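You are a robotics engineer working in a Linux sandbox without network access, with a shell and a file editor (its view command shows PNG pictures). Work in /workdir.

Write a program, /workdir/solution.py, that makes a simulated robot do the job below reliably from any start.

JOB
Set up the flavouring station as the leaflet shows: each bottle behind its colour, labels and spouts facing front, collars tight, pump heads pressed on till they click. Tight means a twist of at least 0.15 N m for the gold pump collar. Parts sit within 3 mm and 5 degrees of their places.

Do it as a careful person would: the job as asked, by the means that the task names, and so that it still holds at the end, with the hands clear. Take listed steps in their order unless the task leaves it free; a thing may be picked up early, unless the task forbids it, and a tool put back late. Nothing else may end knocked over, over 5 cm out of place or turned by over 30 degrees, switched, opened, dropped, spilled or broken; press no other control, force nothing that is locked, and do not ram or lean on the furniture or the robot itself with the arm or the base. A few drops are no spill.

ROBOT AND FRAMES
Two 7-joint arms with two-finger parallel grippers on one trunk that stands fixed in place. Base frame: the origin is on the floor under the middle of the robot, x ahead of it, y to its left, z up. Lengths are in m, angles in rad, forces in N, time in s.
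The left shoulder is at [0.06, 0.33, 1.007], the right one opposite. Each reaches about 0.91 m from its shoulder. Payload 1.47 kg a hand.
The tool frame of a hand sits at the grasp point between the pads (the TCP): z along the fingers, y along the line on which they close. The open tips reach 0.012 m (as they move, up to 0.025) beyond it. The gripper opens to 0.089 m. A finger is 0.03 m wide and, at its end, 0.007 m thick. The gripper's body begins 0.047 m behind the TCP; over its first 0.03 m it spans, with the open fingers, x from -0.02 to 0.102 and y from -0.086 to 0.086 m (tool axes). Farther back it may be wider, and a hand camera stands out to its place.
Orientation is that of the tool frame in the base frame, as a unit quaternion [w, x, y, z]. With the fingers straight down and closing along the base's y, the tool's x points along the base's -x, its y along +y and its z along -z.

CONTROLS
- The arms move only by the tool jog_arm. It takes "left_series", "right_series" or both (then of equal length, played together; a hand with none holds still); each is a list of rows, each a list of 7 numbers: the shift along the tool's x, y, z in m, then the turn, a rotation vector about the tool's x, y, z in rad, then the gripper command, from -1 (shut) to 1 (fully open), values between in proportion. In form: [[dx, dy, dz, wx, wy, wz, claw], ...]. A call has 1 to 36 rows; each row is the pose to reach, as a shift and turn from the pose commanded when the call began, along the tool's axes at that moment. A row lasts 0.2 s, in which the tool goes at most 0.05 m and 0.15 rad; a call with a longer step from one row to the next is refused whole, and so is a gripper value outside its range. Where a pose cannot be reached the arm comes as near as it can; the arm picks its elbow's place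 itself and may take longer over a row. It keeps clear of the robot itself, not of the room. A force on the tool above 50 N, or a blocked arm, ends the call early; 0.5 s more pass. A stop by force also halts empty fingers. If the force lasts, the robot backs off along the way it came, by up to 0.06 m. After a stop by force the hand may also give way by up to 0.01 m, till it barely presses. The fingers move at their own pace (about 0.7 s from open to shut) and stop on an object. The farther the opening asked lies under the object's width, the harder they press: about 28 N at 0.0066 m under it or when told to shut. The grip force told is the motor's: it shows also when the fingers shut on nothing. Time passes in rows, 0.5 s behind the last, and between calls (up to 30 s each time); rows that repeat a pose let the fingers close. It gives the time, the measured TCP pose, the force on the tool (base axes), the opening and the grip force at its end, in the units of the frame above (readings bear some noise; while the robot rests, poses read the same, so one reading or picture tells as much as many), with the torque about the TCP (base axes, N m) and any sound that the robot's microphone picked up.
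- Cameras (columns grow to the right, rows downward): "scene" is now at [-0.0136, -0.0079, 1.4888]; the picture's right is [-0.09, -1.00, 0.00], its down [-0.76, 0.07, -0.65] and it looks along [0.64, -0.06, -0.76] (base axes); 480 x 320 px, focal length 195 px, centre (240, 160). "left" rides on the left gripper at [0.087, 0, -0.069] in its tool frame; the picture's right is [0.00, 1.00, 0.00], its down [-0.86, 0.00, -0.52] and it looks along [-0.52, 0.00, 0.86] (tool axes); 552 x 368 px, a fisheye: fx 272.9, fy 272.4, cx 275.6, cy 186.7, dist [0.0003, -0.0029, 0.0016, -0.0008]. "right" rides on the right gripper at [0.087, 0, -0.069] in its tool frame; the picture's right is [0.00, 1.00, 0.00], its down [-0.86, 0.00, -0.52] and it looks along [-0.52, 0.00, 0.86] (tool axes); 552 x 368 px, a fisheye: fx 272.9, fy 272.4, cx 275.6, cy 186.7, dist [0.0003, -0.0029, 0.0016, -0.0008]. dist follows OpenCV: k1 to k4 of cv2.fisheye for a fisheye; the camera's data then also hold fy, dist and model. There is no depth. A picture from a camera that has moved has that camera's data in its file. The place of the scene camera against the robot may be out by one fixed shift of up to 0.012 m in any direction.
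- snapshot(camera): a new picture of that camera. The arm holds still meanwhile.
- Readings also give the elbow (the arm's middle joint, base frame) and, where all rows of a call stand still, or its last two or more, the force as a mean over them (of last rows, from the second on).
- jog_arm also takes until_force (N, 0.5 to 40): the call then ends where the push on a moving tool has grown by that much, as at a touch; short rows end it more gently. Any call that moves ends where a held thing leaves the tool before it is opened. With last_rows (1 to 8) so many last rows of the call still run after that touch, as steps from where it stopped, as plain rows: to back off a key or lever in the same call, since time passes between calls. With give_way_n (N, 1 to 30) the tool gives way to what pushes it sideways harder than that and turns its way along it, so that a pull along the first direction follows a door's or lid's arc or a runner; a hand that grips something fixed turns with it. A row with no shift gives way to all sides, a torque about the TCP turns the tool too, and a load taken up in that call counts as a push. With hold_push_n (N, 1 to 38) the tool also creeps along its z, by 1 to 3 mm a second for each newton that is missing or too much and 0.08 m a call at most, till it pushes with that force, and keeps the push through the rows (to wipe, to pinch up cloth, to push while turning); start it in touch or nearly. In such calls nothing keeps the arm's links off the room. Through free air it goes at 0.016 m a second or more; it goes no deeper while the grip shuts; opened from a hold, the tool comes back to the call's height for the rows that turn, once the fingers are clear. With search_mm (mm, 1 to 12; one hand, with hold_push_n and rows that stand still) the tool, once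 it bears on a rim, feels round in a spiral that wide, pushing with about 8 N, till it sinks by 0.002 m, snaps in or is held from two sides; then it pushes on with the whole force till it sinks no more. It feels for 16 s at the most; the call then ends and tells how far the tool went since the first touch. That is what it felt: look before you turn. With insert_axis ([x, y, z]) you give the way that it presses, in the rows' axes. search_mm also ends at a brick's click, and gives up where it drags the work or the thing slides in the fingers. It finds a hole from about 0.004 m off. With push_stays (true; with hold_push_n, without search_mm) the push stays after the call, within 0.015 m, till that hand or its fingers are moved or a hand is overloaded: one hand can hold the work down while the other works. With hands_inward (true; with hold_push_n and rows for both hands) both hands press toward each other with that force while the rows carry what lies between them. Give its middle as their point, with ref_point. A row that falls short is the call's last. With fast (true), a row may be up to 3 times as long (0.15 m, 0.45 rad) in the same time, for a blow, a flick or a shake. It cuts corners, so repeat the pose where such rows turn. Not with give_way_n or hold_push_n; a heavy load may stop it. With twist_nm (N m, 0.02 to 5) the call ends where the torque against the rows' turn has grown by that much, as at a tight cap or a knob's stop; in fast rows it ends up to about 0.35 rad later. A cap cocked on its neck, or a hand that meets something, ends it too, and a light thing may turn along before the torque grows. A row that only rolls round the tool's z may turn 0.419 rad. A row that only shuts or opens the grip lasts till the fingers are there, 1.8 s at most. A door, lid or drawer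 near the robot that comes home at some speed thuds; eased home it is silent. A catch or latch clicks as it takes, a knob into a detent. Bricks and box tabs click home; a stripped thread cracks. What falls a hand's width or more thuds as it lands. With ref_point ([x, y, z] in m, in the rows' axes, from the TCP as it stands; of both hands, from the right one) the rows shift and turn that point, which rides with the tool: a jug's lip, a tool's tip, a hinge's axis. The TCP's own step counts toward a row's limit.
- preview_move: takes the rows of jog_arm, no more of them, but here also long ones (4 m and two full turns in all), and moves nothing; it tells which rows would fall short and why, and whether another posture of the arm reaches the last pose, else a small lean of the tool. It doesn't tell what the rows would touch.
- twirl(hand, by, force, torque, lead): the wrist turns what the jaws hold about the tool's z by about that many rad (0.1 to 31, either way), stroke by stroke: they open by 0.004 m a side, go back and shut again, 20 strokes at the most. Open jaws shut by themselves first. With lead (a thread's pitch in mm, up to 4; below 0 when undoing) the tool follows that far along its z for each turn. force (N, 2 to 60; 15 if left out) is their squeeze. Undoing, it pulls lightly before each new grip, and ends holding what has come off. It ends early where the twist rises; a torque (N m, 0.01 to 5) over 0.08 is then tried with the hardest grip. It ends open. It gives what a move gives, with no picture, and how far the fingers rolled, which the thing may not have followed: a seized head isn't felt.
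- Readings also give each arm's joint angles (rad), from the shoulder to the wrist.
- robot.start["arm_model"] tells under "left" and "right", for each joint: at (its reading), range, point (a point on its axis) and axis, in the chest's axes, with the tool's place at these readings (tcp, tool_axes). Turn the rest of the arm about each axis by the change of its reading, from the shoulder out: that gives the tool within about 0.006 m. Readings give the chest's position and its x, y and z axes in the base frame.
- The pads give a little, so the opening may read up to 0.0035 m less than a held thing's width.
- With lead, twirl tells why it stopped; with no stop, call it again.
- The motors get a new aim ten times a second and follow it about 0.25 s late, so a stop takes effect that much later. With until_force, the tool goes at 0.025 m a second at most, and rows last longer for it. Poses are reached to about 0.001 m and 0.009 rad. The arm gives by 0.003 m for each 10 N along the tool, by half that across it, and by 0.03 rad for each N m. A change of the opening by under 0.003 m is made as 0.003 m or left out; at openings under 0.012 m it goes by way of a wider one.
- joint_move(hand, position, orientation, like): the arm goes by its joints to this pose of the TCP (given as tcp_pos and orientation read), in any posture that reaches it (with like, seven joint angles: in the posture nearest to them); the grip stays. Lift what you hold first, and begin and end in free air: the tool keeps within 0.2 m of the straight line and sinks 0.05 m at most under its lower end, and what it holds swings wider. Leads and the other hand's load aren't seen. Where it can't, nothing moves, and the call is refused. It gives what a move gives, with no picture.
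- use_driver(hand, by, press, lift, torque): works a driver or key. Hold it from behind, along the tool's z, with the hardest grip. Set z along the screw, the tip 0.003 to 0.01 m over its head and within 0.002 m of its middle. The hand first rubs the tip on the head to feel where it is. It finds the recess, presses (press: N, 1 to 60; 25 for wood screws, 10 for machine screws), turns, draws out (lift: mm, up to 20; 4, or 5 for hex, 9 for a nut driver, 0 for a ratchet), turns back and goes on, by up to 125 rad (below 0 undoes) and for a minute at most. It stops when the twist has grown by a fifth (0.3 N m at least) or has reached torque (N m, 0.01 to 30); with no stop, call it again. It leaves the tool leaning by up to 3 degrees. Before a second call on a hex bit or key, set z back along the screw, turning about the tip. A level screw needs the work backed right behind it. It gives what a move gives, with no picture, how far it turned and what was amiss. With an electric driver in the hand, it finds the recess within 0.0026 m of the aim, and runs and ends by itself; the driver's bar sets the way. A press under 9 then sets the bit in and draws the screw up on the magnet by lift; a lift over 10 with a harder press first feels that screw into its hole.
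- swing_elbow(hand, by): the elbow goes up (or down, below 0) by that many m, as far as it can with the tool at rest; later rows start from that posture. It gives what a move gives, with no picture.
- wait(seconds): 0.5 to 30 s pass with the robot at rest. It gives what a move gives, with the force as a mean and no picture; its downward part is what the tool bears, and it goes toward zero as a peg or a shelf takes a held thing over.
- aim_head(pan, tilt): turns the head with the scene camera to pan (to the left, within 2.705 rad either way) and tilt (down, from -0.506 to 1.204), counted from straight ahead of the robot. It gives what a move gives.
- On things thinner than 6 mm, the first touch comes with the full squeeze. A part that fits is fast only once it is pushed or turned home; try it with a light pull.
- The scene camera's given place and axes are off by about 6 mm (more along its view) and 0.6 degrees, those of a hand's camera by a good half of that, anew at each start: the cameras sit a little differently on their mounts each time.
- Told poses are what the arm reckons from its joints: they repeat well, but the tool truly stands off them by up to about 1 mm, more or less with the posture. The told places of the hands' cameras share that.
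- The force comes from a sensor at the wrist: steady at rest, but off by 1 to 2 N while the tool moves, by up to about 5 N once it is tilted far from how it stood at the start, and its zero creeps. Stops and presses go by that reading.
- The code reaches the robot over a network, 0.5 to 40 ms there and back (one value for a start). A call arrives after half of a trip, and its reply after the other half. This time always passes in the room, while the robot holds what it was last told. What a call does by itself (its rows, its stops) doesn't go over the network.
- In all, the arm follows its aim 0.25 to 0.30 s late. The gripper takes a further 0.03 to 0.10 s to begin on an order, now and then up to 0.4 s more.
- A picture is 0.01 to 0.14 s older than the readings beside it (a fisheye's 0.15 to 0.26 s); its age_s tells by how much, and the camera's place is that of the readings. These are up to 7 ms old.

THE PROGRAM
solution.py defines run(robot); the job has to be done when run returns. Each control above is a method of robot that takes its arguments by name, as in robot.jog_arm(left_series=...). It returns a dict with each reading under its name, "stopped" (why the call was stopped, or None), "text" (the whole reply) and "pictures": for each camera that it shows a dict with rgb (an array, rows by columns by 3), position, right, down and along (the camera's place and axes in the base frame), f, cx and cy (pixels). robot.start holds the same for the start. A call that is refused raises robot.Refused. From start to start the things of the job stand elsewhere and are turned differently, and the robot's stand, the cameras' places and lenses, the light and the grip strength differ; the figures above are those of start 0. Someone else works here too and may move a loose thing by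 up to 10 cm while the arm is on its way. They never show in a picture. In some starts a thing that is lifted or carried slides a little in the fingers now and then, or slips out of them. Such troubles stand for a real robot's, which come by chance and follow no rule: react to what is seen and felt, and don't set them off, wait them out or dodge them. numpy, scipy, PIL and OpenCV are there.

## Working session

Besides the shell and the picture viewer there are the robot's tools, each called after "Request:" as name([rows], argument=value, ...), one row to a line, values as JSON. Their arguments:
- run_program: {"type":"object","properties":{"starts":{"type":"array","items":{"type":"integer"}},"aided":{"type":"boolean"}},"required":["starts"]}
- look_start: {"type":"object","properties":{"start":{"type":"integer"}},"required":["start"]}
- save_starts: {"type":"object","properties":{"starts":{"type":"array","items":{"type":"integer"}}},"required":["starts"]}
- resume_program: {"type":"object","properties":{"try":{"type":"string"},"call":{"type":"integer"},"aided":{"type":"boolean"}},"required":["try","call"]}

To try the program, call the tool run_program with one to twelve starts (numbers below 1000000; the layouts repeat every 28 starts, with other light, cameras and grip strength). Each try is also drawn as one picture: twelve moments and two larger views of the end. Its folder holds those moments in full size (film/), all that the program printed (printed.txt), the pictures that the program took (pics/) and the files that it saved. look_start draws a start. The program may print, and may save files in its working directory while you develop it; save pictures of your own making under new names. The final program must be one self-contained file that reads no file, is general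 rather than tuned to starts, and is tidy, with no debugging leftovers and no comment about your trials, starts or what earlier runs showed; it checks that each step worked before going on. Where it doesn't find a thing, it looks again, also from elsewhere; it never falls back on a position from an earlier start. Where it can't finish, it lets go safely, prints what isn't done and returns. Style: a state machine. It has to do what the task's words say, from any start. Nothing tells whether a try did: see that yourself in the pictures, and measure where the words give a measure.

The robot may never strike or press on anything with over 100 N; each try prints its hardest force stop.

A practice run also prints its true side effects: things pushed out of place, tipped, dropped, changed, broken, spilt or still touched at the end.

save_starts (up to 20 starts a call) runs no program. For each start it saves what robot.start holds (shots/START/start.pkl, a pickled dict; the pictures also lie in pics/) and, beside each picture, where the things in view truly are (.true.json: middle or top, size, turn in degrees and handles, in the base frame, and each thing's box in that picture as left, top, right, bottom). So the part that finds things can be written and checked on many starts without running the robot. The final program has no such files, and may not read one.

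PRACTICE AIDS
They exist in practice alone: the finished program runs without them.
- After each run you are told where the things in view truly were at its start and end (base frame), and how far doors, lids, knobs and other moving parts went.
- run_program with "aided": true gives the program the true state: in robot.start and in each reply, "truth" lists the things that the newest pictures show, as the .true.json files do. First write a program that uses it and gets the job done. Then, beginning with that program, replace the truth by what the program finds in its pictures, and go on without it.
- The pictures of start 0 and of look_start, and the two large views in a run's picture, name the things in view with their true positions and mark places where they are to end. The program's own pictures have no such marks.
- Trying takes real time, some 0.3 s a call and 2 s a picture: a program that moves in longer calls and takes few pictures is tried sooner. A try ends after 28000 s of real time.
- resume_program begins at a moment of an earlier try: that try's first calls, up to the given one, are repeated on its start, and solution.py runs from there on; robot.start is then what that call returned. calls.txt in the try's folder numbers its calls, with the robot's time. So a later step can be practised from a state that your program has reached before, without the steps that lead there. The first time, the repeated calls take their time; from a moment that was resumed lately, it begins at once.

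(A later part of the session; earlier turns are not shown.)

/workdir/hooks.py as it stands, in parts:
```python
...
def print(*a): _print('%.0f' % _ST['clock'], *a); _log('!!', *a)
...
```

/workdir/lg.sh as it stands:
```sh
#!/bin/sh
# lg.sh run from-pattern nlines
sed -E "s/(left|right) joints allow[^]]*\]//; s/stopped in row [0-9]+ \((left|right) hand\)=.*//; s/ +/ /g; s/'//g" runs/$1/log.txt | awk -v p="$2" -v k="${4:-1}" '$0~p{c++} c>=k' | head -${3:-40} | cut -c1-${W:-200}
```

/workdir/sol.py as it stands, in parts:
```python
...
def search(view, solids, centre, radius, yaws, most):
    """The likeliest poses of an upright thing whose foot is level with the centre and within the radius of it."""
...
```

Request:
run_program(starts=[12,32,43,63,59,72,66,69,61,82,56,57], aided=true)

```text
start 12: the program ran to its end; ended at 1858 s after 1216 calls; force stops 0; side effects: none; picture: runs/017_start12/film.png
truly, at the start (base frame, m): oak syrup stand middle [0.74, 0.105, 0.773], turned -90.0 degrees; square caramel bottle middle [0.711, 0.528, 0.816], turned -89.0 degrees; square mint bottle middle [0.712, 0.452, 0.816], turned -89.0 degrees; square cherry bottle middle [0.713, 0.376, 0.816], turned -89.0 degrees; square blueberry bottle middle [0.714, 0.3, 0.816], turned -89.0 degrees; dip tube pump middle [0.718, -0.144, 0.829], turned -90.0 degrees; dip tube pump middle [0.718, -0.214, 0.829], turned -90.0 degrees; dip tube pump middle [0.718, -0.284, 0.829], turned -90.0 degrees; dip tube pump middle [0.718, -0.354, 0.829], turned -90.0 degrees; black drip pan middle [0.648, -0.249, 0.762], turned -90.0 degrees; steel drip grate middle [0.537, -0.221, 0.774], turned 80.0 degrees; gold pump collar middle [0.639, 0.527, 0.764], turned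 -89.0 degrees; gold pump collar middle [0.64, 0.451, 0.764], turned -89.0 degrees; gold pump collar middle [0.641, 0.375, 0.764], turned -89.0 degrees; gold pump collar middle [0.642, 0.299, 0.764], turned -89.0 degrees; black pump head middle [0.571, 0.526, 0.765], turned -89.0 degrees
truly, at the end (base frame, m): oak syrup stand middle [0.74, 0.105, 0.773], turned -90.0 degrees; square caramel bottle middle [0.778, 0.204, 0.824], turned -91.0 degrees; square mint bottle middle [0.777, 0.138, 0.824], turned -90.0 degrees; square cherry bottle middle [0.778, 0.071, 0.824], turned -90.0 degrees; square blueberry bottle middle [0.777, 0.006, 0.824], turned -90.0 degrees; dip tube pump middle [0.777, 0.204, 0.849], turned -65.0 degrees; dip tube pump middle [0.778, 0.138, 0.849], turned -69.0 degrees; dip tube pump middle [0.778, 0.071, 0.849], turned -71.0 degrees; dip tube pump middle [0.778, 0.006, 0.849], turned -66.0 degrees; black drip pan middle [0.707, 0.104, 0.77], turned -90.0 degrees; steel drip grate middle [0.708, 0.103, 0.778], turned 90.0 degrees; gold pump collar middle [0.778, 0.204, 0.882], turned -126.0 degrees; gold pump collar middle [0.777, 0.138, 0.882], turned -120.0 degrees; gold pump collar middle [0.778, 0.071, 0.882], turned -127.0 degrees; gold pump collar middle [0.777, 0.006, 0.882], turned -110.0 degrees; black pump head middle [0.756, 0.204, 0.925], turned -91.0 degrees
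1293 tighten: the collar binds before it is down
1322 tighten: the collar binds before it is down
1354 tighten: the collar binds before it is down
1385 tighten: the collar binds before it is down
done 18 of 18 clock 1857.7

start 32: the program ran to its end; ended at 2391 s after 1546 calls; force stops 0; side effects: none; picture: runs/017_start32/film.png
truly, at the start (base frame, m): oak syrup stand middle [0.64, 0.055, 0.773], turned -90.0 degrees; square caramel bottle middle [0.617, 0.474, 0.816], turned -90.0 degrees; square mint bottle middle [0.617, 0.398, 0.816], turned -90.0 degrees; square cherry bottle middle [0.617, 0.322, 0.816], turned -90.0 degrees; square blueberry bottle middle [0.617, 0.246, 0.816], turned -90.0 degrees; dip tube pump middle [0.625, -0.145, 0.829], turned -90.0 degrees; dip tube pump middle [0.625, -0.215, 0.829], turned -90.0 degrees; dip tube pump middle [0.625, -0.285, 0.829], turned -90.0 degrees; dip tube pump middle [0.625, -0.355, 0.829], turned -90.0 degrees; black drip pan middle [0.555, -0.25, 0.762], turned -90.0 degrees; steel drip grate middle [0.477, -0.25, 0.773], turned -90.0 degrees; gold pump collar middle [0.545, 0.474, 0.764], turned -90.0 degrees; gold pump collar middle [0.545, 0.398, 0.764], turned -90.0 degrees; gold pump collar middle [0.545, 0.322, 0.764], turned -90.0 degrees; gold pump collar middle [0.545, 0.246, 0.764], turned -90.0 degrees; black pump head middle [0.478, 0.474, 0.765], turned -90.0 degrees
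truly, at the end (base frame, m): oak syrup stand middle [0.64, 0.055, 0.773], turned -90.0 degrees; square caramel bottle middle [0.677, 0.153, 0.824], turned -90.0 degrees; square mint bottle middle [0.677, 0.087, 0.824], turned -90.0 degrees; square cherry bottle middle [0.677, 0.022, 0.824], turned -90.0 degrees; square blueberry bottle middle [0.677, -0.044, 0.824], turned -92.0 degrees; dip tube pump middle [0.678, 0.153, 0.849], turned -65.0 degrees; dip tube pump middle [0.678, 0.088, 0.849], turned -64.0 degrees; dip tube pump middle [0.677, 0.022, 0.849], turned -64.0 degrees; dip tube pump middle [0.678, -0.044, 0.849], turned -61.0 degrees; black drip pan middle [0.607, 0.056, 0.77], turned -90.0 degrees; steel drip grate middle [0.606, 0.057, 0.778], turned -90.0 degrees; gold pump collar middle [0.677, 0.153, 0.882], turned -126.0 degrees; gold pump collar middle [0.677, 0.087, 0.882], turned -126.0 degrees; gold pump collar middle [0.677, 0.022, 0.882], turned -114.0 degrees; gold pump collar middle [0.677, -0.044, 0.882], turned -124.0 degrees; black pump head middle [0.656, 0.153, 0.925], turned -90.0 degrees
76 close_in: the drip pan has been moved
99 locate: the drip pan is not where it was
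127 close_in: the drip pan has been moved
148 locate: the drip pan is not where it was
270 tuck: the drip pan does not go into its place
312 locate: the drip pan is not where it was
526 tuck: the grate does not go into its place
1780 bring: the left hand was stopped: stopped (left hand): the held thing left the tool; the commanded pose is now the measured one
1919 locate: the head is not where it was
1976 locate: the head is not where it was
2038 locate: the head is not where it was
2097 locate: the head is not where it was
2158 locate: the head is not where it was
2214 locate: the head is not where it was
2268 locate: the head is not where it was
2329 locate: the head is not where it was
2387 locate: the head is not where it was
2387 not done: head on the blue bottle
done 17 of 18 clock 2391.5

start 43: the program ran to its end; ended at 1616 s after 1015 calls; force stops 0; side effects: none; picture: runs/017_start43/film.png
truly, at the start (base frame, m): oak syrup stand middle [0.69, -0.045, 0.773], turned -90.0 degrees; square caramel bottle middle [0.646, 0.382, 0.816], turned -88.0 degrees; square mint bottle middle [0.648, 0.306, 0.816], turned -88.0 degrees; square cherry bottle middle [0.651, 0.23, 0.816], turned -88.0 degrees; square blueberry bottle middle [0.653, 0.154, 0.816], turned -88.0 degrees; dip tube pump middle [0.665, -0.251, 0.829], turned -91.0 degrees; dip tube pump middle [0.663, -0.321, 0.829], turned -91.0 degrees; dip tube pump middle [0.662, -0.391, 0.829], turned -91.0 degrees; dip tube pump middle [0.661, -0.461, 0.829], turned -91.0 degrees; black drip pan middle [0.593, -0.355, 0.762], turned -91.0 degrees; steel drip grate middle [0.515, -0.353, 0.773], turned -91.0 degrees; gold pump collar middle [0.574, 0.379, 0.764], turned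 -88.0 degrees; gold pump collar middle [0.576, 0.303, 0.764], turned -88.0 degrees; gold pump collar middle [0.579, 0.228, 0.764], turned -88.0 degrees; gold pump collar middle [0.581, 0.152, 0.764], turned -88.0 degrees; black pump head middle [0.507, 0.378, 0.765], turned -88.0 degrees
truly, at the end (base frame, m): oak syrup stand middle [0.69, -0.045, 0.773], turned -90.0 degrees; square caramel bottle middle [0.727, 0.054, 0.824], turned -90.0 degrees; square mint bottle middle [0.728, -0.012, 0.824], turned -90.0 degrees; square cherry bottle middle [0.728, -0.078, 0.824], turned -90.0 degrees; square blueberry bottle middle [0.727, -0.144, 0.824], turned -90.0 degrees; dip tube pump middle [0.727, 0.054, 0.849], turned -70.0 degrees; dip tube pump middle [0.728, -0.012, 0.849], turned -67.0 degrees; dip tube pump middle [0.728, -0.079, 0.849], turned -67.0 degrees; dip tube pump middle [0.727, -0.144, 0.849], turned -73.0 degrees; black drip pan middle [0.657, -0.044, 0.77], turned -90.0 degrees; steel drip grate middle [0.656, -0.043, 0.778], turned -90.0 degrees; gold pump collar middle [0.727, 0.054, 0.882], turned -130.0 degrees; gold pump collar middle [0.728, -0.012, 0.882], turned -109.0 degrees; gold pump collar middle [0.728, -0.078, 0.882], turned -103.0 degrees; gold pump collar middle [0.727, -0.144, 0.882], turned -127.0 degrees; black pump head middle [0.706, 0.053, 0.925], turned -87.0 degrees
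done 18 of 18 clock 1615.6

start 63: the program ran to its end; ended at 1868 s after 1223 calls; force stops 0; side effects: none; picture: runs/017_start63/film.png
truly, at the start (base frame, m): oak syrup stand middle [0.74, 0.005, 0.773], turned -90.0 degrees; square caramel bottle middle [0.714, 0.423, 0.816], turned -92.0 degrees; square mint bottle middle [0.712, 0.347, 0.816], turned -92.0 degrees; square cherry bottle middle [0.709, 0.272, 0.816], turned -92.0 degrees; square blueberry bottle middle [0.706, 0.196, 0.816], turned -92.0 degrees; dip tube pump middle [0.725, -0.195, 0.829], turned -90.0 degrees; dip tube pump middle [0.725, -0.265, 0.829], turned -90.0 degrees; dip tube pump middle [0.725, -0.335, 0.829], turned -90.0 degrees; dip tube pump middle [0.725, -0.405, 0.829], turned -90.0 degrees; black drip pan middle [0.655, -0.3, 0.762], turned -90.0 degrees; steel drip grate middle [0.538, -0.224, 0.768], turned 85.0 degrees; gold pump collar middle [0.642, 0.426, 0.764], turned -92.0 degrees; gold pump collar middle [0.64, 0.35, 0.764], turned -92.0 degrees; gold pump collar middle [0.637, 0.274, 0.764], turned -92.0 degrees; gold pump collar middle [0.634, 0.198, 0.764], turned -92.0 degrees; black pump head middle [0.575, 0.428, 0.765], turned -92.0 degrees
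truly, at the end (base frame, m): oak syrup stand middle [0.74, 0.005, 0.773], turned -90.0 degrees; square caramel bottle middle [0.778, 0.104, 0.824], turned -91.0 degrees; square mint bottle middle [0.778, 0.038, 0.824], turned -90.0 degrees; square cherry bottle middle [0.778, -0.028, 0.824], turned -90.0 degrees; square blueberry bottle middle [0.778, -0.095, 0.824], turned -90.0 degrees; dip tube pump middle [0.778, 0.103, 0.849], turned -67.0 degrees; dip tube pump middle [0.778, 0.038, 0.849], turned -75.0 degrees; dip tube pump middle [0.778, -0.028, 0.849], turned -69.0 degrees; dip tube pump middle [0.778, -0.095, 0.849], turned -62.0 degrees; black drip pan middle [0.707, 0.006, 0.77], turned -90.0 degrees; steel drip grate middle [0.707, 0.007, 0.778], turned 90.0 degrees; gold pump collar middle [0.778, 0.104, 0.882], turned -123.0 degrees; gold pump collar middle [0.778, 0.038, 0.882], turned -118.0 degrees; gold pump collar middle [0.778, -0.028, 0.882], turned -114.0 degrees; gold pump collar middle [0.778, -0.095, 0.882], turned -103.0 degrees; black pump head middle [0.757, 0.104, 0.925], turned -90.0 degrees
447 insert: the blue bottle catches 33 mm above its place
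done 18 of 18 clock 1867.5

start 59: the program ran to its end; ended at 1720 s after 1106 calls; force stops 0; side effects: none; picture: runs/017_start59/film.png
truly, at the start (base frame, m): oak syrup stand middle [0.74, 0.055, 0.773], turned -90.0 degrees; square caramel bottle middle [0.717, 0.474, 0.816], turned -90.0 degrees; square mint bottle middle [0.717, 0.398, 0.816], turned -90.0 degrees; square cherry bottle middle [0.717, 0.322, 0.816], turned -90.0 degrees; square blueberry bottle middle [0.717, 0.246, 0.816], turned -90.0 degrees; dip tube pump middle [0.723, -0.191, 0.829], turned -91.0 degrees; dip tube pump middle [0.721, -0.261, 0.829], turned -91.0 degrees; dip tube pump middle [0.719, -0.331, 0.829], turned -91.0 degrees; dip tube pump middle [0.717, -0.401, 0.829], turned -91.0 degrees; black drip pan middle [0.65, -0.295, 0.762], turned -91.0 degrees; steel drip grate middle [0.572, -0.293, 0.773], turned -91.0 degrees; gold pump collar middle [0.645, 0.474, 0.764], turned -90.0 degrees; gold pump collar middle [0.645, 0.398, 0.764], turned -90.0 degrees; gold pump collar middle [0.645, 0.322, 0.764], turned -90.0 degrees; gold pump collar middle [0.645, 0.246, 0.764], turned -90.0 degrees; black pump head middle [0.578, 0.474, 0.765], turned -90.0 degrees
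truly, at the end (base frame, m): oak syrup stand middle [0.74, 0.055, 0.773], turned -90.0 degrees; square caramel bottle middle [0.778, 0.153, 0.824], turned -90.0 degrees; square mint bottle middle [0.778, 0.087, 0.824], turned -90.0 degrees; square cherry bottle middle [0.778, 0.021, 0.824], turned -90.0 degrees; square blueberry bottle middle [0.778, -0.044, 0.824], turned -90.0 degrees; dip tube pump middle [0.779, 0.153, 0.849], turned -62.0 degrees; dip tube pump middle [0.778, 0.087, 0.849], turned -72.0 degrees; dip tube pump middle [0.778, 0.021, 0.849], turned -66.0 degrees; dip tube pump middle [0.778, -0.045, 0.849], turned -67.0 degrees; black drip pan middle [0.708, 0.054, 0.77], turned -90.0 degrees; steel drip grate middle [0.707, 0.053, 0.778], turned -90.0 degrees; gold pump collar middle [0.778, 0.153, 0.882], turned -125.0 degrees; gold pump collar middle [0.778, 0.087, 0.882], turned -121.0 degrees; gold pump collar middle [0.778, 0.021, 0.882], turned -116.0 degrees; gold pump collar middle [0.778, -0.044, 0.882], turned -111.0 degrees; black pump head middle [0.757, 0.153, 0.925], turned -91.0 degrees
done 18 of 18 clock 1720.4

start 72: the program ran to its end; ended at 1907 s after 1257 calls; force stops 0; side effects: none; picture: runs/017_start72/film.png
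truly, at the start (base frame, m): oak syrup stand middle [0.74, -0.045, 0.773], turned -90.0 degrees; square caramel bottle middle [0.695, 0.395, 0.816], turned -88.0 degrees; square mint bottle middle [0.697, 0.319, 0.816], turned -88.0 degrees; square cherry bottle middle [0.699, 0.243, 0.816], turned -88.0 degrees; square blueberry bottle middle [0.701, 0.167, 0.816], turned -88.0 degrees; dip tube pump middle [0.707, -0.266, 0.829], turned -86.0 degrees; dip tube pump middle [0.711, -0.336, 0.829], turned -86.0 degrees; dip tube pump middle [0.716, -0.405, 0.829], turned -86.0 degrees; dip tube pump middle [0.72, -0.475, 0.829], turned -86.0 degrees; black drip pan middle [0.644, -0.375, 0.762], turned -86.0 degrees; steel drip grate middle [0.531, -0.477, 0.768], turned 91.0 degrees; gold pump collar middle [0.623, 0.393, 0.764], turned -88.0 degrees; gold pump collar middle [0.625, 0.317, 0.764], turned -88.0 degrees; gold pump collar middle [0.627, 0.241, 0.764], turned -88.0 degrees; gold pump collar middle [0.629, 0.165, 0.764], turned -88.0 degrees; black pump head middle [0.556, 0.391, 0.765], turned -88.0 degrees
truly, at the end (base frame, m): oak syrup stand middle [0.74, -0.045, 0.773], turned -90.0 degrees; square caramel bottle middle [0.778, 0.053, 0.824], turned -90.0 degrees; square mint bottle middle [0.778, -0.012, 0.824], turned -90.0 degrees; square cherry bottle middle [0.778, -0.079, 0.824], turned -90.0 degrees; square blueberry bottle middle [0.778, -0.144, 0.824], turned -91.0 degrees; dip tube pump middle [0.778, 0.053, 0.849], turned -62.0 degrees; dip tube pump middle [0.778, -0.012, 0.849], turned -67.0 degrees; dip tube pump middle [0.778, -0.078, 0.849], turned -60.0 degrees; dip tube pump middle [0.778, -0.145, 0.849], turned -55.0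 degrees; black drip pan middle [0.707, -0.044, 0.77], turned -90.0 degrees; steel drip grate middle [0.707, -0.043, 0.778], turned 90.0 degrees; gold pump collar middle [0.778, 0.053, 0.882], turned -126.0 degrees; gold pump collar middle [0.778, -0.012, 0.882], turned -115.0 degrees; gold pump collar middle [0.778, -0.079, 0.882], turned -105.0 degrees; gold pump collar middle [0.778, -0.144, 0.882], turned -125.0 degrees; black pump head middle [0.757, 0.053, 0.926], turned -89.0 degrees
277 tuck: the grate does not go into its place
done 18 of 18 clock 1906.6

start 66: the program ran to its end; ended at 1790 s after 1147 calls; force stops 0; side effects: none; picture: runs/017_start66/film.png
truly, at the start (base frame, m): oak syrup stand middle [0.74, 0.105, 0.773], turned -90.0 degrees; square caramel bottle middle [0.707, 0.548, 0.816], turned -90.0 degrees; square mint bottle middle [0.707, 0.472, 0.816], turned -90.0 degrees; square cherry bottle middle [0.707, 0.396, 0.816], turned -90.0 degrees; square blueberry bottle middle [0.708, 0.32, 0.816], turned -90.0 degrees; dip tube pump middle [0.725, -0.095, 0.829], turned -90.0 degrees; dip tube pump middle [0.725, -0.165, 0.829], turned -90.0 degrees; dip tube pump middle [0.725, -0.235, 0.829], turned -90.0 degrees; dip tube pump middle [0.725, -0.305, 0.829], turned -90.0 degrees; black drip pan middle [0.655, -0.2, 0.762], turned -90.0 degrees; steel drip grate middle [0.566, -0.041, 0.774], turned -104.0 degrees; gold pump collar middle [0.635, 0.547, 0.764], turned -90.0 degrees; gold pump collar middle [0.635, 0.471, 0.764], turned -90.0 degrees; gold pump collar middle [0.635, 0.395, 0.764], turned -90.0 degrees; gold pump collar middle [0.636, 0.319, 0.764], turned -90.0 degrees; black pump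 head middle [0.567, 0.547, 0.765], turned -90.0 degrees
truly, at the end (base frame, m): oak syrup stand middle [0.74, 0.105, 0.773], turned -90.0 degrees; square caramel bottle middle [0.778, 0.204, 0.824], turned -90.0 degrees; square mint bottle middle [0.778, 0.137, 0.824], turned -90.0 degrees; square cherry bottle middle [0.778, 0.071, 0.824], turned -90.0 degrees; square blueberry bottle middle [0.778, 0.005, 0.824], turned -90.0 degrees; dip tube pump middle [0.778, 0.203, 0.849], turned -64.0 degrees; dip tube pump middle [0.778, 0.137, 0.849], turned -66.0 degrees; dip tube pump middle [0.778, 0.071, 0.849], turned -73.0 degrees; dip tube pump middle [0.778, 0.006, 0.849], turned -67.0 degrees; black drip pan middle [0.707, 0.104, 0.77], turned -90.0 degrees; steel drip grate middle [0.707, 0.103, 0.778], turned -90.0 degrees; gold pump collar middle [0.778, 0.204, 0.882], turned -119.0 degrees; gold pump collar middle [0.778, 0.137, 0.882], turned -125.0 degrees; gold pump collar middle [0.778, 0.071, 0.882], turned -121.0 degrees; gold pump collar middle [0.778, 0.005, 0.882], turned -116.0 degrees; black pump head middle [0.757, 0.203, 0.925], turned -90.0 degrees
1562 insert: the head catches 3 mm above its place
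done 18 of 18 clock 1790.3

start 69: the program ran to its end; ended at 2297 s after 1551 calls; force stops 0; side effects: none; picture: runs/017_start69/film.png
truly, at the start (base frame, m): oak syrup stand middle [0.732, 0.056, 0.773], turned -90.0 degrees; square caramel bottle middle [0.702, 0.49, 0.816], turned -90.0 degrees; square mint bottle middle [0.702, 0.414, 0.816], turned -90.0 degrees; square cherry bottle middle [0.702, 0.338, 0.816], turned -90.0 degrees; square blueberry bottle middle [0.703, 0.262, 0.816], turned -90.0 degrees; dip tube pump middle [0.725, -0.145, 0.829], turned -90.0 degrees; dip tube pump middle [0.725, -0.215, 0.829], turned -90.0 degrees; dip tube pump middle [0.725, -0.285, 0.829], turned -90.0 degrees; dip tube pump middle [0.725, -0.355, 0.829], turned -90.0 degrees; black drip pan middle [0.655, -0.25, 0.762], turned -90.0 degrees; steel drip grate middle [0.535, -0.151, 0.768], turned 88.0 degrees; gold pump collar middle [0.63, 0.49, 0.764], turned -90.0 degrees; gold pump collar middle [0.63, 0.414, 0.764], turned -90.0 degrees; gold pump collar middle [0.63, 0.338, 0.764], turned -90.0 degrees; gold pump collar middle [0.631, 0.262, 0.764], turned -90.0 degrees; black pump head middle [0.562, 0.49, 0.765], turned -90.0 degrees
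truly, at the end (base frame, m): oak syrup stand middle [0.732, 0.057, 0.773], turned -90.0 degrees; square caramel bottle middle [0.77, 0.155, 0.824], turned -90.0 degrees; square mint bottle middle [0.77, 0.089, 0.824], turned -90.0 degrees; square cherry bottle middle [0.77, 0.023, 0.824], turned -90.0 degrees; square blueberry bottle middle [0.77, -0.042, 0.824], turned -90.0 degrees; dip tube pump middle [0.77, 0.155, 0.849], turned -67.0 degrees; dip tube pump middle [0.771, 0.089, 0.849], turned -68.0 degrees; dip tube pump middle [0.77, 0.023, 0.849], turned -72.0 degrees; dip tube pump middle [0.77, -0.042, 0.849], turned -64.0 degrees; black drip pan middle [0.7, 0.057, 0.77], turned -90.0 degrees; steel drip grate middle [0.699, 0.058, 0.778], turned 90.0 degrees; gold pump collar middle [0.77, 0.155, 0.882], turned -125.0 degrees; gold pump collar middle [0.77, 0.089, 0.882], turned -125.0 degrees; gold pump collar middle [0.77, 0.023, 0.882], turned -115.0 degrees; gold pump collar middle [0.77, -0.042, 0.882], turned -109.0 degrees; black pump head middle [0.749, 0.155, 0.925], turned -89.0 degrees
1651 bring: the left hand was stopped: stopped (left hand): the held thing left the tool; the commanded pose is now the measured one
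1737 locate: the head is not where it was
1824 locate: the head is not where it was
1914 locate: the head is not where it was
2000 locate: the head is not where it was
2084 locate: the head is not where it was
2177 locate: the head is not where it was
2261 grasp: the fingers met something on the way to the head
2288 locate: no hand gets at both the head and its place
2288 not done: head on the blue bottle
done 17 of 18 clock 2297.5

start 61: the program ran to its end; ended at 1647 s after 1014 calls; force stops 0; side effects: none; picture: runs/017_start61/film.png
truly, at the start (base frame, m): oak syrup stand middle [0.69, 0.105, 0.773], turned -90.0 degrees; square caramel bottle middle [0.667, 0.524, 0.816], turned -90.0 degrees; square mint bottle middle [0.667, 0.448, 0.816], turned -90.0 degrees; square cherry bottle middle [0.667, 0.372, 0.816], turned -90.0 degrees; square blueberry bottle middle [0.667, 0.296, 0.816], turned -90.0 degrees; dip tube pump middle [0.674, -0.097, 0.829], turned -90.0 degrees; dip tube pump middle [0.674, -0.167, 0.829], turned -90.0 degrees; dip tube pump middle [0.673, -0.237, 0.829], turned -90.0 degrees; dip tube pump middle [0.673, -0.307, 0.829], turned -90.0 degrees; black drip pan middle [0.604, -0.202, 0.762], turned -90.0 degrees; steel drip grate middle [0.526, -0.201, 0.773], turned -90.0 degrees; gold pump collar middle [0.595, 0.524, 0.764], turned -90.0 degrees; gold pump collar middle [0.595, 0.448, 0.764], turned -90.0 degrees; gold pump collar middle [0.595, 0.372, 0.764], turned -90.0 degrees; gold pump collar middle [0.595, 0.296, 0.764], turned -90.0 degrees; black pump head middle [0.528, 0.524, 0.765], turned -90.0 degrees
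truly, at the end (base frame, m): oak syrup stand middle [0.69, 0.105, 0.773], turned -90.0 degrees; square caramel bottle middle [0.727, 0.203, 0.824], turned -90.0 degrees; square mint bottle middle [0.728, 0.137, 0.824], turned -90.0 degrees; square cherry bottle middle [0.728, 0.071, 0.824], turned -90.0 degrees; square blueberry bottle middle [0.727, 0.005, 0.824], turned -90.0 degrees; dip tube pump middle [0.727, 0.204, 0.849], turned -67.0 degrees; dip tube pump middle [0.728, 0.137, 0.849], turned -67.0 degrees; dip tube pump middle [0.728, 0.071, 0.849], turned -72.0 degrees; dip tube pump middle [0.728, 0.005, 0.849], turned -68.0 degrees; black drip pan middle [0.657, 0.106, 0.77], turned -90.0 degrees; steel drip grate middle [0.657, 0.106, 0.778], turned -90.0 degrees; gold pump collar middle [0.727, 0.203, 0.882], turned -128.0 degrees; gold pump collar middle [0.728, 0.137, 0.882], turned -128.0 degrees; gold pump collar middle [0.728, 0.071, 0.882], turned -123.0 degrees; gold pump collar middle [0.727, 0.005, 0.882], turned -112.0 degrees; black pump head middle [0.706, 0.204, 0.925], turned -91.0 degrees
263 tuck: the grate does not go into its place
done 18 of 18 clock 1647.4

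start 82: the program ran to its end; ended at 1438 s after 889 calls; force stops 0; side effects: none; picture: runs/017_start82/film.png
truly, at the start (base frame, m): oak syrup stand middle [0.64, 0.105, 0.773], turned -90.0 degrees; square caramel bottle middle [0.617, 0.524, 0.816], turned -90.0 degrees; square mint bottle middle [0.617, 0.448, 0.816], turned -90.0 degrees; square cherry bottle middle [0.617, 0.372, 0.816], turned -90.0 degrees; square blueberry bottle middle [0.617, 0.296, 0.816], turned -90.0 degrees; dip tube pump middle [0.616, -0.12, 0.829], turned -93.0 degrees; dip tube pump middle [0.613, -0.19, 0.829], turned -93.0 degrees; dip tube pump middle [0.61, -0.259, 0.829], turned -93.0 degrees; dip tube pump middle [0.607, -0.329, 0.829], turned -93.0 degrees; black drip pan middle [0.542, -0.221, 0.762], turned -93.0 degrees; steel drip grate middle [0.464, -0.218, 0.773], turned -93.0 degrees; gold pump collar middle [0.545, 0.524, 0.764], turned -90.0 degrees; gold pump collar middle [0.545, 0.448, 0.764], turned -90.0 degrees; gold pump collar middle [0.545, 0.372, 0.764], turned -90.0 degrees; gold pump collar middle [0.545, 0.296, 0.764], turned -90.0 degrees; black pump head middle [0.478, 0.524, 0.765], turned -90.0 degrees
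truly, at the end (base frame, m): oak syrup stand middle [0.64, 0.105, 0.773], turned -90.0 degrees; square caramel bottle middle [0.678, 0.203, 0.824], turned -90.0 degrees; square mint bottle middle [0.678, 0.137, 0.824], turned -90.0 degrees; square cherry bottle middle [0.678, 0.072, 0.824], turned -90.0 degrees; square blueberry bottle middle [0.678, 0.005, 0.824], turned -90.0 degrees; dip tube pump middle [0.678, 0.204, 0.849], turned -64.0 degrees; dip tube pump middle [0.677, 0.137, 0.849], turned -68.0 degrees; dip tube pump middle [0.678, 0.072, 0.849], turned -64.0 degrees; dip tube pump middle [0.678, 0.005, 0.849], turned -64.0 degrees; black drip pan middle [0.607, 0.106, 0.77], turned -90.0 degrees; steel drip grate middle [0.606, 0.107, 0.778], turned -90.0 degrees; gold pump collar middle [0.678, 0.203, 0.882], turned -125.0 degrees; gold pump collar middle [0.678, 0.137, 0.882], turned -126.0 degrees; gold pump collar middle [0.678, 0.072, 0.882], turned -121.0 degrees; gold pump collar middle [0.678, 0.005, 0.882], turned -116.0 degrees; black pump head middle [0.657, 0.204, 0.925], turned -91.0 degrees
done 18 of 18 clock 1438.1

start 56: the program ran to its end; ended at 1508 s after 932 calls; force stops 0; side effects: none; picture: runs/017_start56/film.png
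truly, at the start (base frame, m): oak syrup stand middle [0.64, -0.095, 0.773], turned -90.0 degrees; square caramel bottle middle [0.617, 0.324, 0.816], turned -90.0 degrees; square mint bottle middle [0.617, 0.248, 0.816], turned -90.0 degrees; square cherry bottle middle [0.617, 0.172, 0.816], turned -90.0 degrees; square blueberry bottle middle [0.617, 0.096, 0.816], turned -90.0 degrees; dip tube pump middle [0.625, -0.295, 0.829], turned -90.0 degrees; dip tube pump middle [0.625, -0.365, 0.829], turned -90.0 degrees; dip tube pump middle [0.625, -0.435, 0.829], turned -90.0 degrees; dip tube pump middle [0.625, -0.505, 0.829], turned -90.0 degrees; black drip pan middle [0.555, -0.4, 0.762], turned -90.0 degrees; steel drip grate middle [0.477, -0.4, 0.773], turned -90.0 degrees; gold pump collar middle [0.545, 0.324, 0.764], turned -90.0 degrees; gold pump collar middle [0.545, 0.248, 0.764], turned -90.0 degrees; gold pump collar middle [0.545, 0.172, 0.764], turned -90.0 degrees; gold pump collar middle [0.545, 0.096, 0.764], turned -90.0 degrees; black pump head middle [0.478, 0.324, 0.765], turned -90.0 degrees
truly, at the end (base frame, m): oak syrup stand middle [0.639, -0.095, 0.773], turned -90.0 degrees; square caramel bottle middle [0.677, 0.003, 0.824], turned -90.0 degrees; square mint bottle middle [0.676, -0.062, 0.824], turned -90.0 degrees; square cherry bottle middle [0.676, -0.129, 0.824], turned -90.0 degrees; square blueberry bottle middle [0.676, -0.195, 0.824], turned -90.0 degrees; dip tube pump middle [0.677, 0.004, 0.849], turned -65.0 degrees; dip tube pump middle [0.676, -0.062, 0.849], turned -59.0 degrees; dip tube pump middle [0.677, -0.128, 0.849], turned -62.0 degrees; dip tube pump middle [0.676, -0.195, 0.849], turned -60.0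 degrees; black drip pan middle [0.606, -0.096, 0.77], turned -90.0 degrees; steel drip grate middle [0.606, -0.097, 0.778], turned -90.0 degrees; gold pump collar middle [0.677, 0.003, 0.882], turned -126.0 degrees; gold pump collar middle [0.676, -0.062, 0.882], turned -123.0 degrees; gold pump collar middle [0.676, -0.129, 0.882], turned -123.0 degrees; gold pump collar middle [0.676, -0.195, 0.882], turned -127.0 degrees; black pump head middle [0.655, 0.003, 0.926], turned -88.0 degrees
done 18 of 18 clock 1507.8

start 57: the program ran to its end; ended at 887 s after 661 calls; force stops 0; side effects: none; picture: runs/017_start57/film.png
truly, at the start (base frame, m): oak syrup stand middle [0.64, 0.055, 0.773], turned -90.0 degrees; square caramel bottle middle [0.593, 0.499, 0.816], turned -89.0 degrees; square mint bottle middle [0.594, 0.423, 0.816], turned -89.0 degrees; square cherry bottle middle [0.595, 0.347, 0.816], turned -89.0 degrees; square blueberry bottle middle [0.597, 0.271, 0.816], turned -89.0 degrees; dip tube pump middle [0.606, -0.154, 0.829], turned -88.0 degrees; dip tube pump middle [0.609, -0.224, 0.829], turned -88.0 degrees; dip tube pump middle [0.612, -0.294, 0.829], turned -88.0 degrees; dip tube pump middle [0.615, -0.364, 0.829], turned -88.0 degrees; black drip pan middle [0.54, -0.262, 0.762], turned -88.0 degrees; steel drip grate middle [0.462, -0.265, 0.773], turned -88.0 degrees; gold pump collar middle [0.521, 0.497, 0.764], turned -89.0 degrees; gold pump collar middle [0.522, 0.422, 0.764], turned -89.0 degrees; gold pump collar middle [0.523, 0.346, 0.764], turned -89.0 degrees; gold pump collar middle [0.525, 0.27, 0.764], turned -89.0 degrees; black pump head middle [0.454, 0.496, 0.765], turned -89.0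 degrees
truly, at the end (base frame, m): oak syrup stand middle [0.64, 0.055, 0.773], turned -90.0 degrees; square caramel bottle middle [0.591, 0.496, 0.819], turned -89.0 degrees; square mint bottle middle [0.594, 0.423, 0.816], turned -89.0 degrees; square cherry bottle middle [0.595, 0.347, 0.816], turned -89.0 degrees; square blueberry bottle middle [0.597, 0.271, 0.816], turned -89.0 degrees; dip tube pump middle [0.606, -0.154, 0.829], turned -88.0 degrees; dip tube pump middle [0.609, -0.224, 0.829], turned -88.0 degrees; dip tube pump middle [0.612, -0.294, 0.829], turned -88.0 degrees; dip tube pump middle [0.615, -0.364, 0.829], turned -88.0 degrees; black drip pan middle [0.607, 0.055, 0.77], turned -90.0 degrees; steel drip grate middle [0.607, 0.056, 0.778], turned -90.0 degrees; gold pump collar middle [0.521, 0.497, 0.764], turned -89.0 degrees; gold pump collar middle [0.522, 0.422, 0.764], turned -89.0 degrees; gold pump collar middle [0.523, 0.346, 0.764], turned -89.0 degrees; gold pump collar middle [0.525, 0.27, 0.764], turned -89.0 degrees; black pump head middle [0.454, 0.496, 0.765], turned -89.0 degrees
75 close_in: the drip pan has been moved
102 close_in: the drip pan has been moved
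221 tuck: the drip pan does not go into its place
272 grasp: the right hand was stopped: stopped in row 6 (right hand): the held thing left the tool; the commanded pose is now the measured one
534 insert: the orange bottle catches 41 mm above its place
636 insert: the orange bottle catches 39 mm above its place
679 locate: the orange bottle is not where it was
706 locate: the orange bottle is not where it was
738 locate: the orange bottle is not where it was
769 locate: the orange bottle is not where it was
811 locate: the orange bottle is not where it was
838 locate: the orange bottle is not where it was
882 locate: the orange bottle is not where it was
882 not done: orange bottle
882 not done: green bottle
882 not done: red bottle
882 not done: blue bottle
882 not done: pump on the orange bottle
882 not done: pump on the green bottle
882 not done: pump on the red bottle
882 not done: pump on the blue bottle
882 not done: collar on the orange bottle
882 not done: collar on the green bottle
882 not done: collar on the red bottle
882 not done: collar on the blue bottle
882 not done: head on the orange bottle
882 not done: head on the green bottle
882 not done: head on the red bottle
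882 not done: head on the blue bottle
done 2 of 18 clock 887.1
```

```bash
cd /workdir; cat > an5.py <<'E'
import re,sys,glob,numpy as np
np.set_printoptions(precision=1,suppress=True,linewidth=200)
def vec(l): return np.array(re.search(r'\[([^\]]*)\]',l).group(1).split(),float)
for f in sum((sorted(glob.glob('runs/%s*/log.txt'%a)) for a in sys.argv[1:]),[]):
    out=[]; clock=0; t0=0
    for l in open(f):
        m=re.match(r"([A-Z_]+) \('([a-z ]+)', '?(\w+)",l)
        if m: st=m.group(1); kind=m.group(2).split()[-1]+'/'+m.group(3)[0]; continue
        m=re.match(r"\s+#\d+ ([\d.]+) j",l)
        if m: clock=float(m.group(1))
        w=l.split()[0] if l.split() else ''
        if w=='lifted': t0=clock
        if w in('lifted','carried') and '[' in l:
            v=vec(l); m=re.search(r'dyaw (\S+) tilt (\S+)/(\S+)',l); dt=float(m.group(2))-float(m.group(3))
            if kind.startswith('head') and np.abs(v).max()>30: continue
            if np.abs(v).max()>3 or abs(dt)>2.5: out.append('%.0f(+%.0f) %s %s %s dt%.0f'%(clock,clock-t0,kind,w[0],v,dt))
        if 'left the tool' in l and '#' in l: out.append('%.0f(+%.0f) %s LOST %s'%(clock,clock-t0,kind,vec(l[l.index('n='):].split('}')[-1])))
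    if out: print(f[5:16],' | '.join(out))
E
python3 an5.py 017; W=140 ./lg.sh 017_start32 'GRASP .head, .*|GRASP ..head' 16 1
```

```text
017_start32 1780(+4) head/g LOST [498.3  88.5 979.9]
017_start43 1235(+5) collar/b c [ 0.8 -0.7 -4.3] dt-1
017_start57 134(+0) pan/N l [ 0.   1.6 -4.6] dt0 | 140(+6) pan/N c [-0.1  1.2 -4.6] dt0 | 272(+138) pan/N LOST [ 503.9 -263.5  811.8] | 495(+10) bottle/o c [0.7 0.8 3.7] dt-2 | 588(+0) bottle/o l [-4.3 -0.5 -3.3] dt-11 | 597(+8) bottle/o c [-4.2 -0.5  1.7] dt-11
017_start59 365(+8) bottle/r c [-1.1 -0.8  3.2] dt-2
017_start61 173(+0) grate/N l [-3.7 -1.4  3.1] dt-8 | 178(+5) grate/N c [-4.1 -1.8  2.9] dt-9
017_start69 1651(+6) head/b LOST [576.1  35.8 944.7]
017_start72 474(+0) bottle/g l [-3.2 -0.3  0.7] dt0 | 592(+0) bottle/b l [-1.8 -0.4 15.4] dt0 | 600(+8) bottle/b c [-1.5  0.6 15.3] dt0
017_start82 163(+8) grate/N c [ 0.3 -0.5  1.3] dt-3
GRASP (head, orange)
 #1081 1725.6 jog_ l n=3 [495.9 475.3 812.9] F [ 0.2 -0.2 0. ] T 0.07 0.04 0.01 op 37.4 J [-0.4 0.1 0.1 2.5 0.2 0.3 -0.5] 
 #1082 1726.6 jog_ l n=2 [496. 474.2 811.8] F [ 0.3 -0.1 0.2] T 0.04 0.06 0.01 op 37.4 J [-0.4 0.1 0.1 2.5 0.2 0.3 -0.5] 
 #1083 1728.5 jog_ l n=7 {until_force: 6} [495.8 474.8 786.3] F [ 0.6 -0.2 -0.2] T 0.05 0.08 0.02 op 37.4 J [-0.4 0.2 0.1 2.5 0.3 0.2 -0.6] 
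 #1084 1729.9 jog_ l n=2 [495.8 474.8 786. ] F [ 0.2 -0.3 -0.1] T 0.07 0.04 0.01 op 24.2 J [-0.4 0.2 0.1 2.5 0.3 0.2 -0.6] 
 #1085 1732.4 jog_ l n=6 [495.9 474.5 811. ] F [ 0.5 0. -0.2] T 0.03 0.09 0.00 op 24.2 J [-0.4 0.1 0.1 2.5 0.2 0.3 -0.5] 
 #1086 pic 122
 lifted [-1.7 0.4 0.2] dyaw 0.5 tilt 0.1/0
BRING (head, orange)
 #1087 1733.6 join l n=0 [496.7 474.7 864.9] F [ 0.4 -0.2 -0.2] T 0.06 0.06 0.00 op 24.2 J [-0.4 -0. 0.1 2.5 0.2 0.5 -0.5] 
 #1088 1734.9 join l n=0 [535.6 313.9 922.8] F [ 0.2 -0.1 0.1] T 0.03 0.05 0.00 op 24.2 J [-0. -0.1 0.1 2.4 -0. 0.6 0. ] 
 #1089 1736.9 join l n=0 [574.2 155.8 979.7] F [ 0.3 -0.1 -0.1] T 0.03 0.06 0.00 op 24.2 J [ 0.4 0.1 -0. 2. -0.1 0.8 0.4] 
 #1090 pic 123
 share 0.96
 carried [-1.4 0.8 -0.1] dyaw 0.0 tilt 0.1/0
 #1091 1738.8 join l n=0 [634.4 154.4 971. ] F [ 0.3 -0.1 -0.1] T 0.04 0.05 0.00 op 24.2 J [ 0.3 0.3 -0. 1.8 -0.1 0.9 0.4] 
```

```bash
cd /workdir && for s in 32 69; do grep -n "left the tool" -B7 -A45 runs/017_start$s/log.txt | sed -E "s/ +/ /g; s/J \[[^]]*\]//; s/T [-0-9. ]* op/op/" | grep -v "join . n=0.*op 88" | cut -c1-190 | head -42; echo; done
```

```text
1569- #1114 1774.1 jog_ l n=2 [498.4 396.5 786.1] F [ 0.3 -0.2 0. ] op 24.2  left joints allow a turn about the tool's z of=[3.665, -4.189]
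1570- #1115 1775.9 jog_ l n=6 [497.8 396.5 811.5] F [ 0.4 -0.1 -0.4] op 24.2  left joints allow a turn about the tool's z of=[2.618, -3.491]
1571- #1116 pic 127
1572- lifted [-178.6 243.5 -134.2] dyaw 0.1 tilt 0.3/0
1573-BRING ('head', 'green')
1574- #1117 1776.9 join l n=0 [497.6 397.2 875.5] F [ 0.7 0.1 -0.1] op 24.2  
1575- #1118 1778.2 join l n=0 [497.4 243.1 928. ] F [ 0.4 -0.2 -0.2] op 24.2  
1576: #1119 1779.8 join l n=0 [498.3 88.5 979.9] F [0.4 0. 0. ] op 0.0  stopped (left hand): the held thing left the tool; the commanded pose is now the measured one thud stopped (left hand)
1577:!! bring: the left hand was stopped: stopped (left hand): the held thing left the tool; the commanded pose is now the measured one
1578-RECOVER ('head', 'green')
1579- #1120 1780.9 jog_ l n=3 [498.3 88.8 979.8] F [ 0.5 -0.1 0.1] op 0.0  left joints allow a turn about the tool's z of=[3.491, -2.443]
1580- #1121 1782.3 jog_ l n=2 [498.3 88.8 979.8] F [ 0.4 -0.1 0. ] op 37.8  left joints allow a turn about the tool's z of=[3.491, -2.443]
1581- #1122 1783.8 jog_ l n=5 [ 498.3 88.8 1029.9] F [ 0.4 -0.2 -0.1] op 37.8  left joints allow a turn about the tool's z of=[3.491, -2.443]
1582-CHECK_STAND ('head', 'green')
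1583- #1123 1785.1 join l n=0 [ 534. 83.7 1018.4] F [ 0.3 -0.5 -0.1] op 37.8  
1584- #1124 1786.2 join l n=0 [ 569.7 77.8 1007.9] F [ 0.1 -0.7 -0.3] op 37.8  
1585- #1125 1787.1 join l n=0 [570.1 78.3 965.6] F [ 0.2 -0.3 -0.3] op 37.8  
1586- #1126 1788.4 jog_ l n=2 [570.4 77.6 966.7] F [ 0.1 -0.2 -0.3] op 88.5  left joints allow a turn about the tool's z of=[2.967, -2.967]
1587- #1127 pic 128
1588- share 0.97
1589- stand [-1.1 0.5 0.3] dyaw 0.1 tilt 0.0/0
1591- #1129 1790.5 jog_ l n=2 [480.6 97.4 992.4] F [ 0.3 -0.1 -0.3] op 88.5  left joints allow a turn about the tool's z of=[3.84, -3.84]
1592- #1130 pic 129
1594- #1132 1794.8 jog_ l n=2 [440.5 -12.7 992.2] F [ 0.3 -0.2 -0.5] op 88.5  left joints allow a turn about the tool's z of=[3.491, -2.793]
1595- #1133 pic 130
1596- known [('head', [499.0, 322.0]), ('head', [499.0, 246.0])]
1597- cpu survey 4.3
1598- cpu recover 4.4
1599-CHOOSE ('head', 'green')
1600-LOCATE ('head', 'green')
1605- #1138 1804.2 jog_ l n=2 [450.9 329.5 841.4] F [ 0.1 -0.2 0. ] op 38.2  left joints allow a turn about the tool's z of=[2.967, -3.316]
1606- #1139 pic 131
1607- share 0.84
1608- part head [-179.1 169.2 -159.5] dyaw -0.0 tilt 0.0/0 left tilt 15 yaw -10
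1609-CLOSE_IN ('head', 'green')
1610- #1140 1805.3 join l n=0 [497.4 322.5 816.7] F [ 0. -0.2 0.1] op 38.2  
1611- #1141 pic 132
1612- share 0.90
1613- seen [-178.6 170. -159.4] dyaw 0.0 tilt 0.0/0
1614-GRASP ('head', 'green')
1615- #1142 1806.5 jog_ l n=3 [497.2 322.7 812.5] F [ 0.2 -0.1 -0.1] op 38.2  left joints allow a turn about the tool's z of=[2.793, -3.491]
1616- #1143 1808.5 jog_ l n=7 {'until_force': 6} [497.6 323.4 786.3] F [ 0.3 -0.3 -0.1] op 38.2  left joints allow a turn about the tool's z of=[3.665, -4.189]

1471- #1081 pic 108
1472- lifted [-187. 106.5 -133.7] dyaw -0.9 tilt 0.2/0
1473-BRING ('head', 'blue')
1474- #1082 1645.5 join l n=0 [575.5 263.7 838. ] F [-0.1 0.3 1. ] op 24.1  
1475- #1083 1647.1 join l n=0 [576.1 187.3 873.9] F [-0.1 0.3 1.1] op 24.1  
1476- #1084 1648.4 join l n=0 [576.5 148.9 892.3] F [-0.3 0.2 1.5] op 24.1  
1477- #1085 1649.5 join l n=0 [576.4 111.3 910.4] F [ 0. -0.2 1.7] op 24.1  
1478: #1086 1650.9 join l n=0 [576.1 35.8 944.7] F [-0.1 0.5 1.4] op 0.0  stopped (left hand): the held thing left the tool; the commanded pose is now the measured one stopped (left hand)=th
1479:!! bring: the left hand was stopped: stopped (left hand): the held thing left the tool; the commanded pose is now the measured one
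1480-RECOVER ('head', 'blue')
1481- #1087 1652.1 jog_ l n=3 [576. 35.7 944.5] F [-0.2 0.4 1.4] op 0.0  left joints allow a turn about the tool's z of=[4.189, -3.491]
1482- #1088 1653.4 jog_ l n=2 [576.1 35.7 944.5] F [-0.1 0.5 1.4] op 38.1  left joints allow a turn about the tool's z of=[4.189, -3.491]
1483- #1089 1655.0 jog_ l n=5 [576.4 35.6 994.7] F [0. 0.4 1.2] op 38.1  left joints allow a turn about the tool's z of=[3.84, -2.269]
1484-CHECK_STAND ('head', 'blue')
1485- #1090 1656.6 join l n=0 [650.2 79.9 972.1] F [0.1 0.1 1.5] op 38.1  
1486- #1091 1657.4 join l n=0 [650.1 79.6 954.3] F [-0.2 0.2 1.6] op 38.1  
1487- #1092 1658.8 jog_ l n=2 [650.1 79.9 954.2] F [-0.3 0.2 1.4] op 88.6  left joints allow a turn about the tool's z of=[3.84, -3.84]
1488- #1093 pic 109
1489- share 0.86
1490- stand [-0.5 -0.7 0.2] dyaw 0.2 tilt 0.0/0
1492- #1095 1660.9 jog_ l n=2 [543.2 54. 981.1] F [-0.1 0.3 1.4] op 88.6  left joints allow a turn about the tool's z of=[2.967, -2.967]
1493- #1096 pic 110
1495- #1098 1665.3 jog_ l n=2 [503.7 -56. 980.6] F [0. 0.4 1.2] op 88.6  left joints allow a turn about the tool's z of=[3.491, -2.618]
1496- #1099 pic 111
1497- known []
1498- cpu survey 4.0
1499- cpu recover 4.1
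1500-CHOOSE ('head', 'blue')
1505- #1104 1673.4 jog_ l n=2 [545.6 353.1 984.2] F [0. 0.5 1.1] op 88.6  left joints allow a turn about the tool's z of=[3.84, -3.84]
1506- #1105 pic 112
1508- #1107 1677.5 jog_ l n=2 [505.4 243.3 984.3] F [0. 0.8 0.7] op 88.6  left joints allow a turn about the tool's z of=[4.189, -3.491]
1509- #1108 pic 113
1510- known []
1511- cpu survey 4.0
1514- #1111 1682.4 jog_ l n=2 [623.4 352.3 980.3] F [0.1 0.5 1.2] op 88.6  left joints allow a turn about the tool's z of=[2.967, -2.967]
1515- #1112 pic 114
1517- #1114 1686.6 jog_ l n=2 [583.7 242.1 979.8] F [0. 0.6 1.3] op 88.6  left joints allow a turn about the tool's z of=[3.665, -2.618]
1518- #1115 pic 115
1519- known []
1520- cpu survey 4.1
1524- #1119 1693.9 join r n=0 [ 522.5 -314.5 1030.9] F [1.1 0.1 0.7] op 48.3  
```

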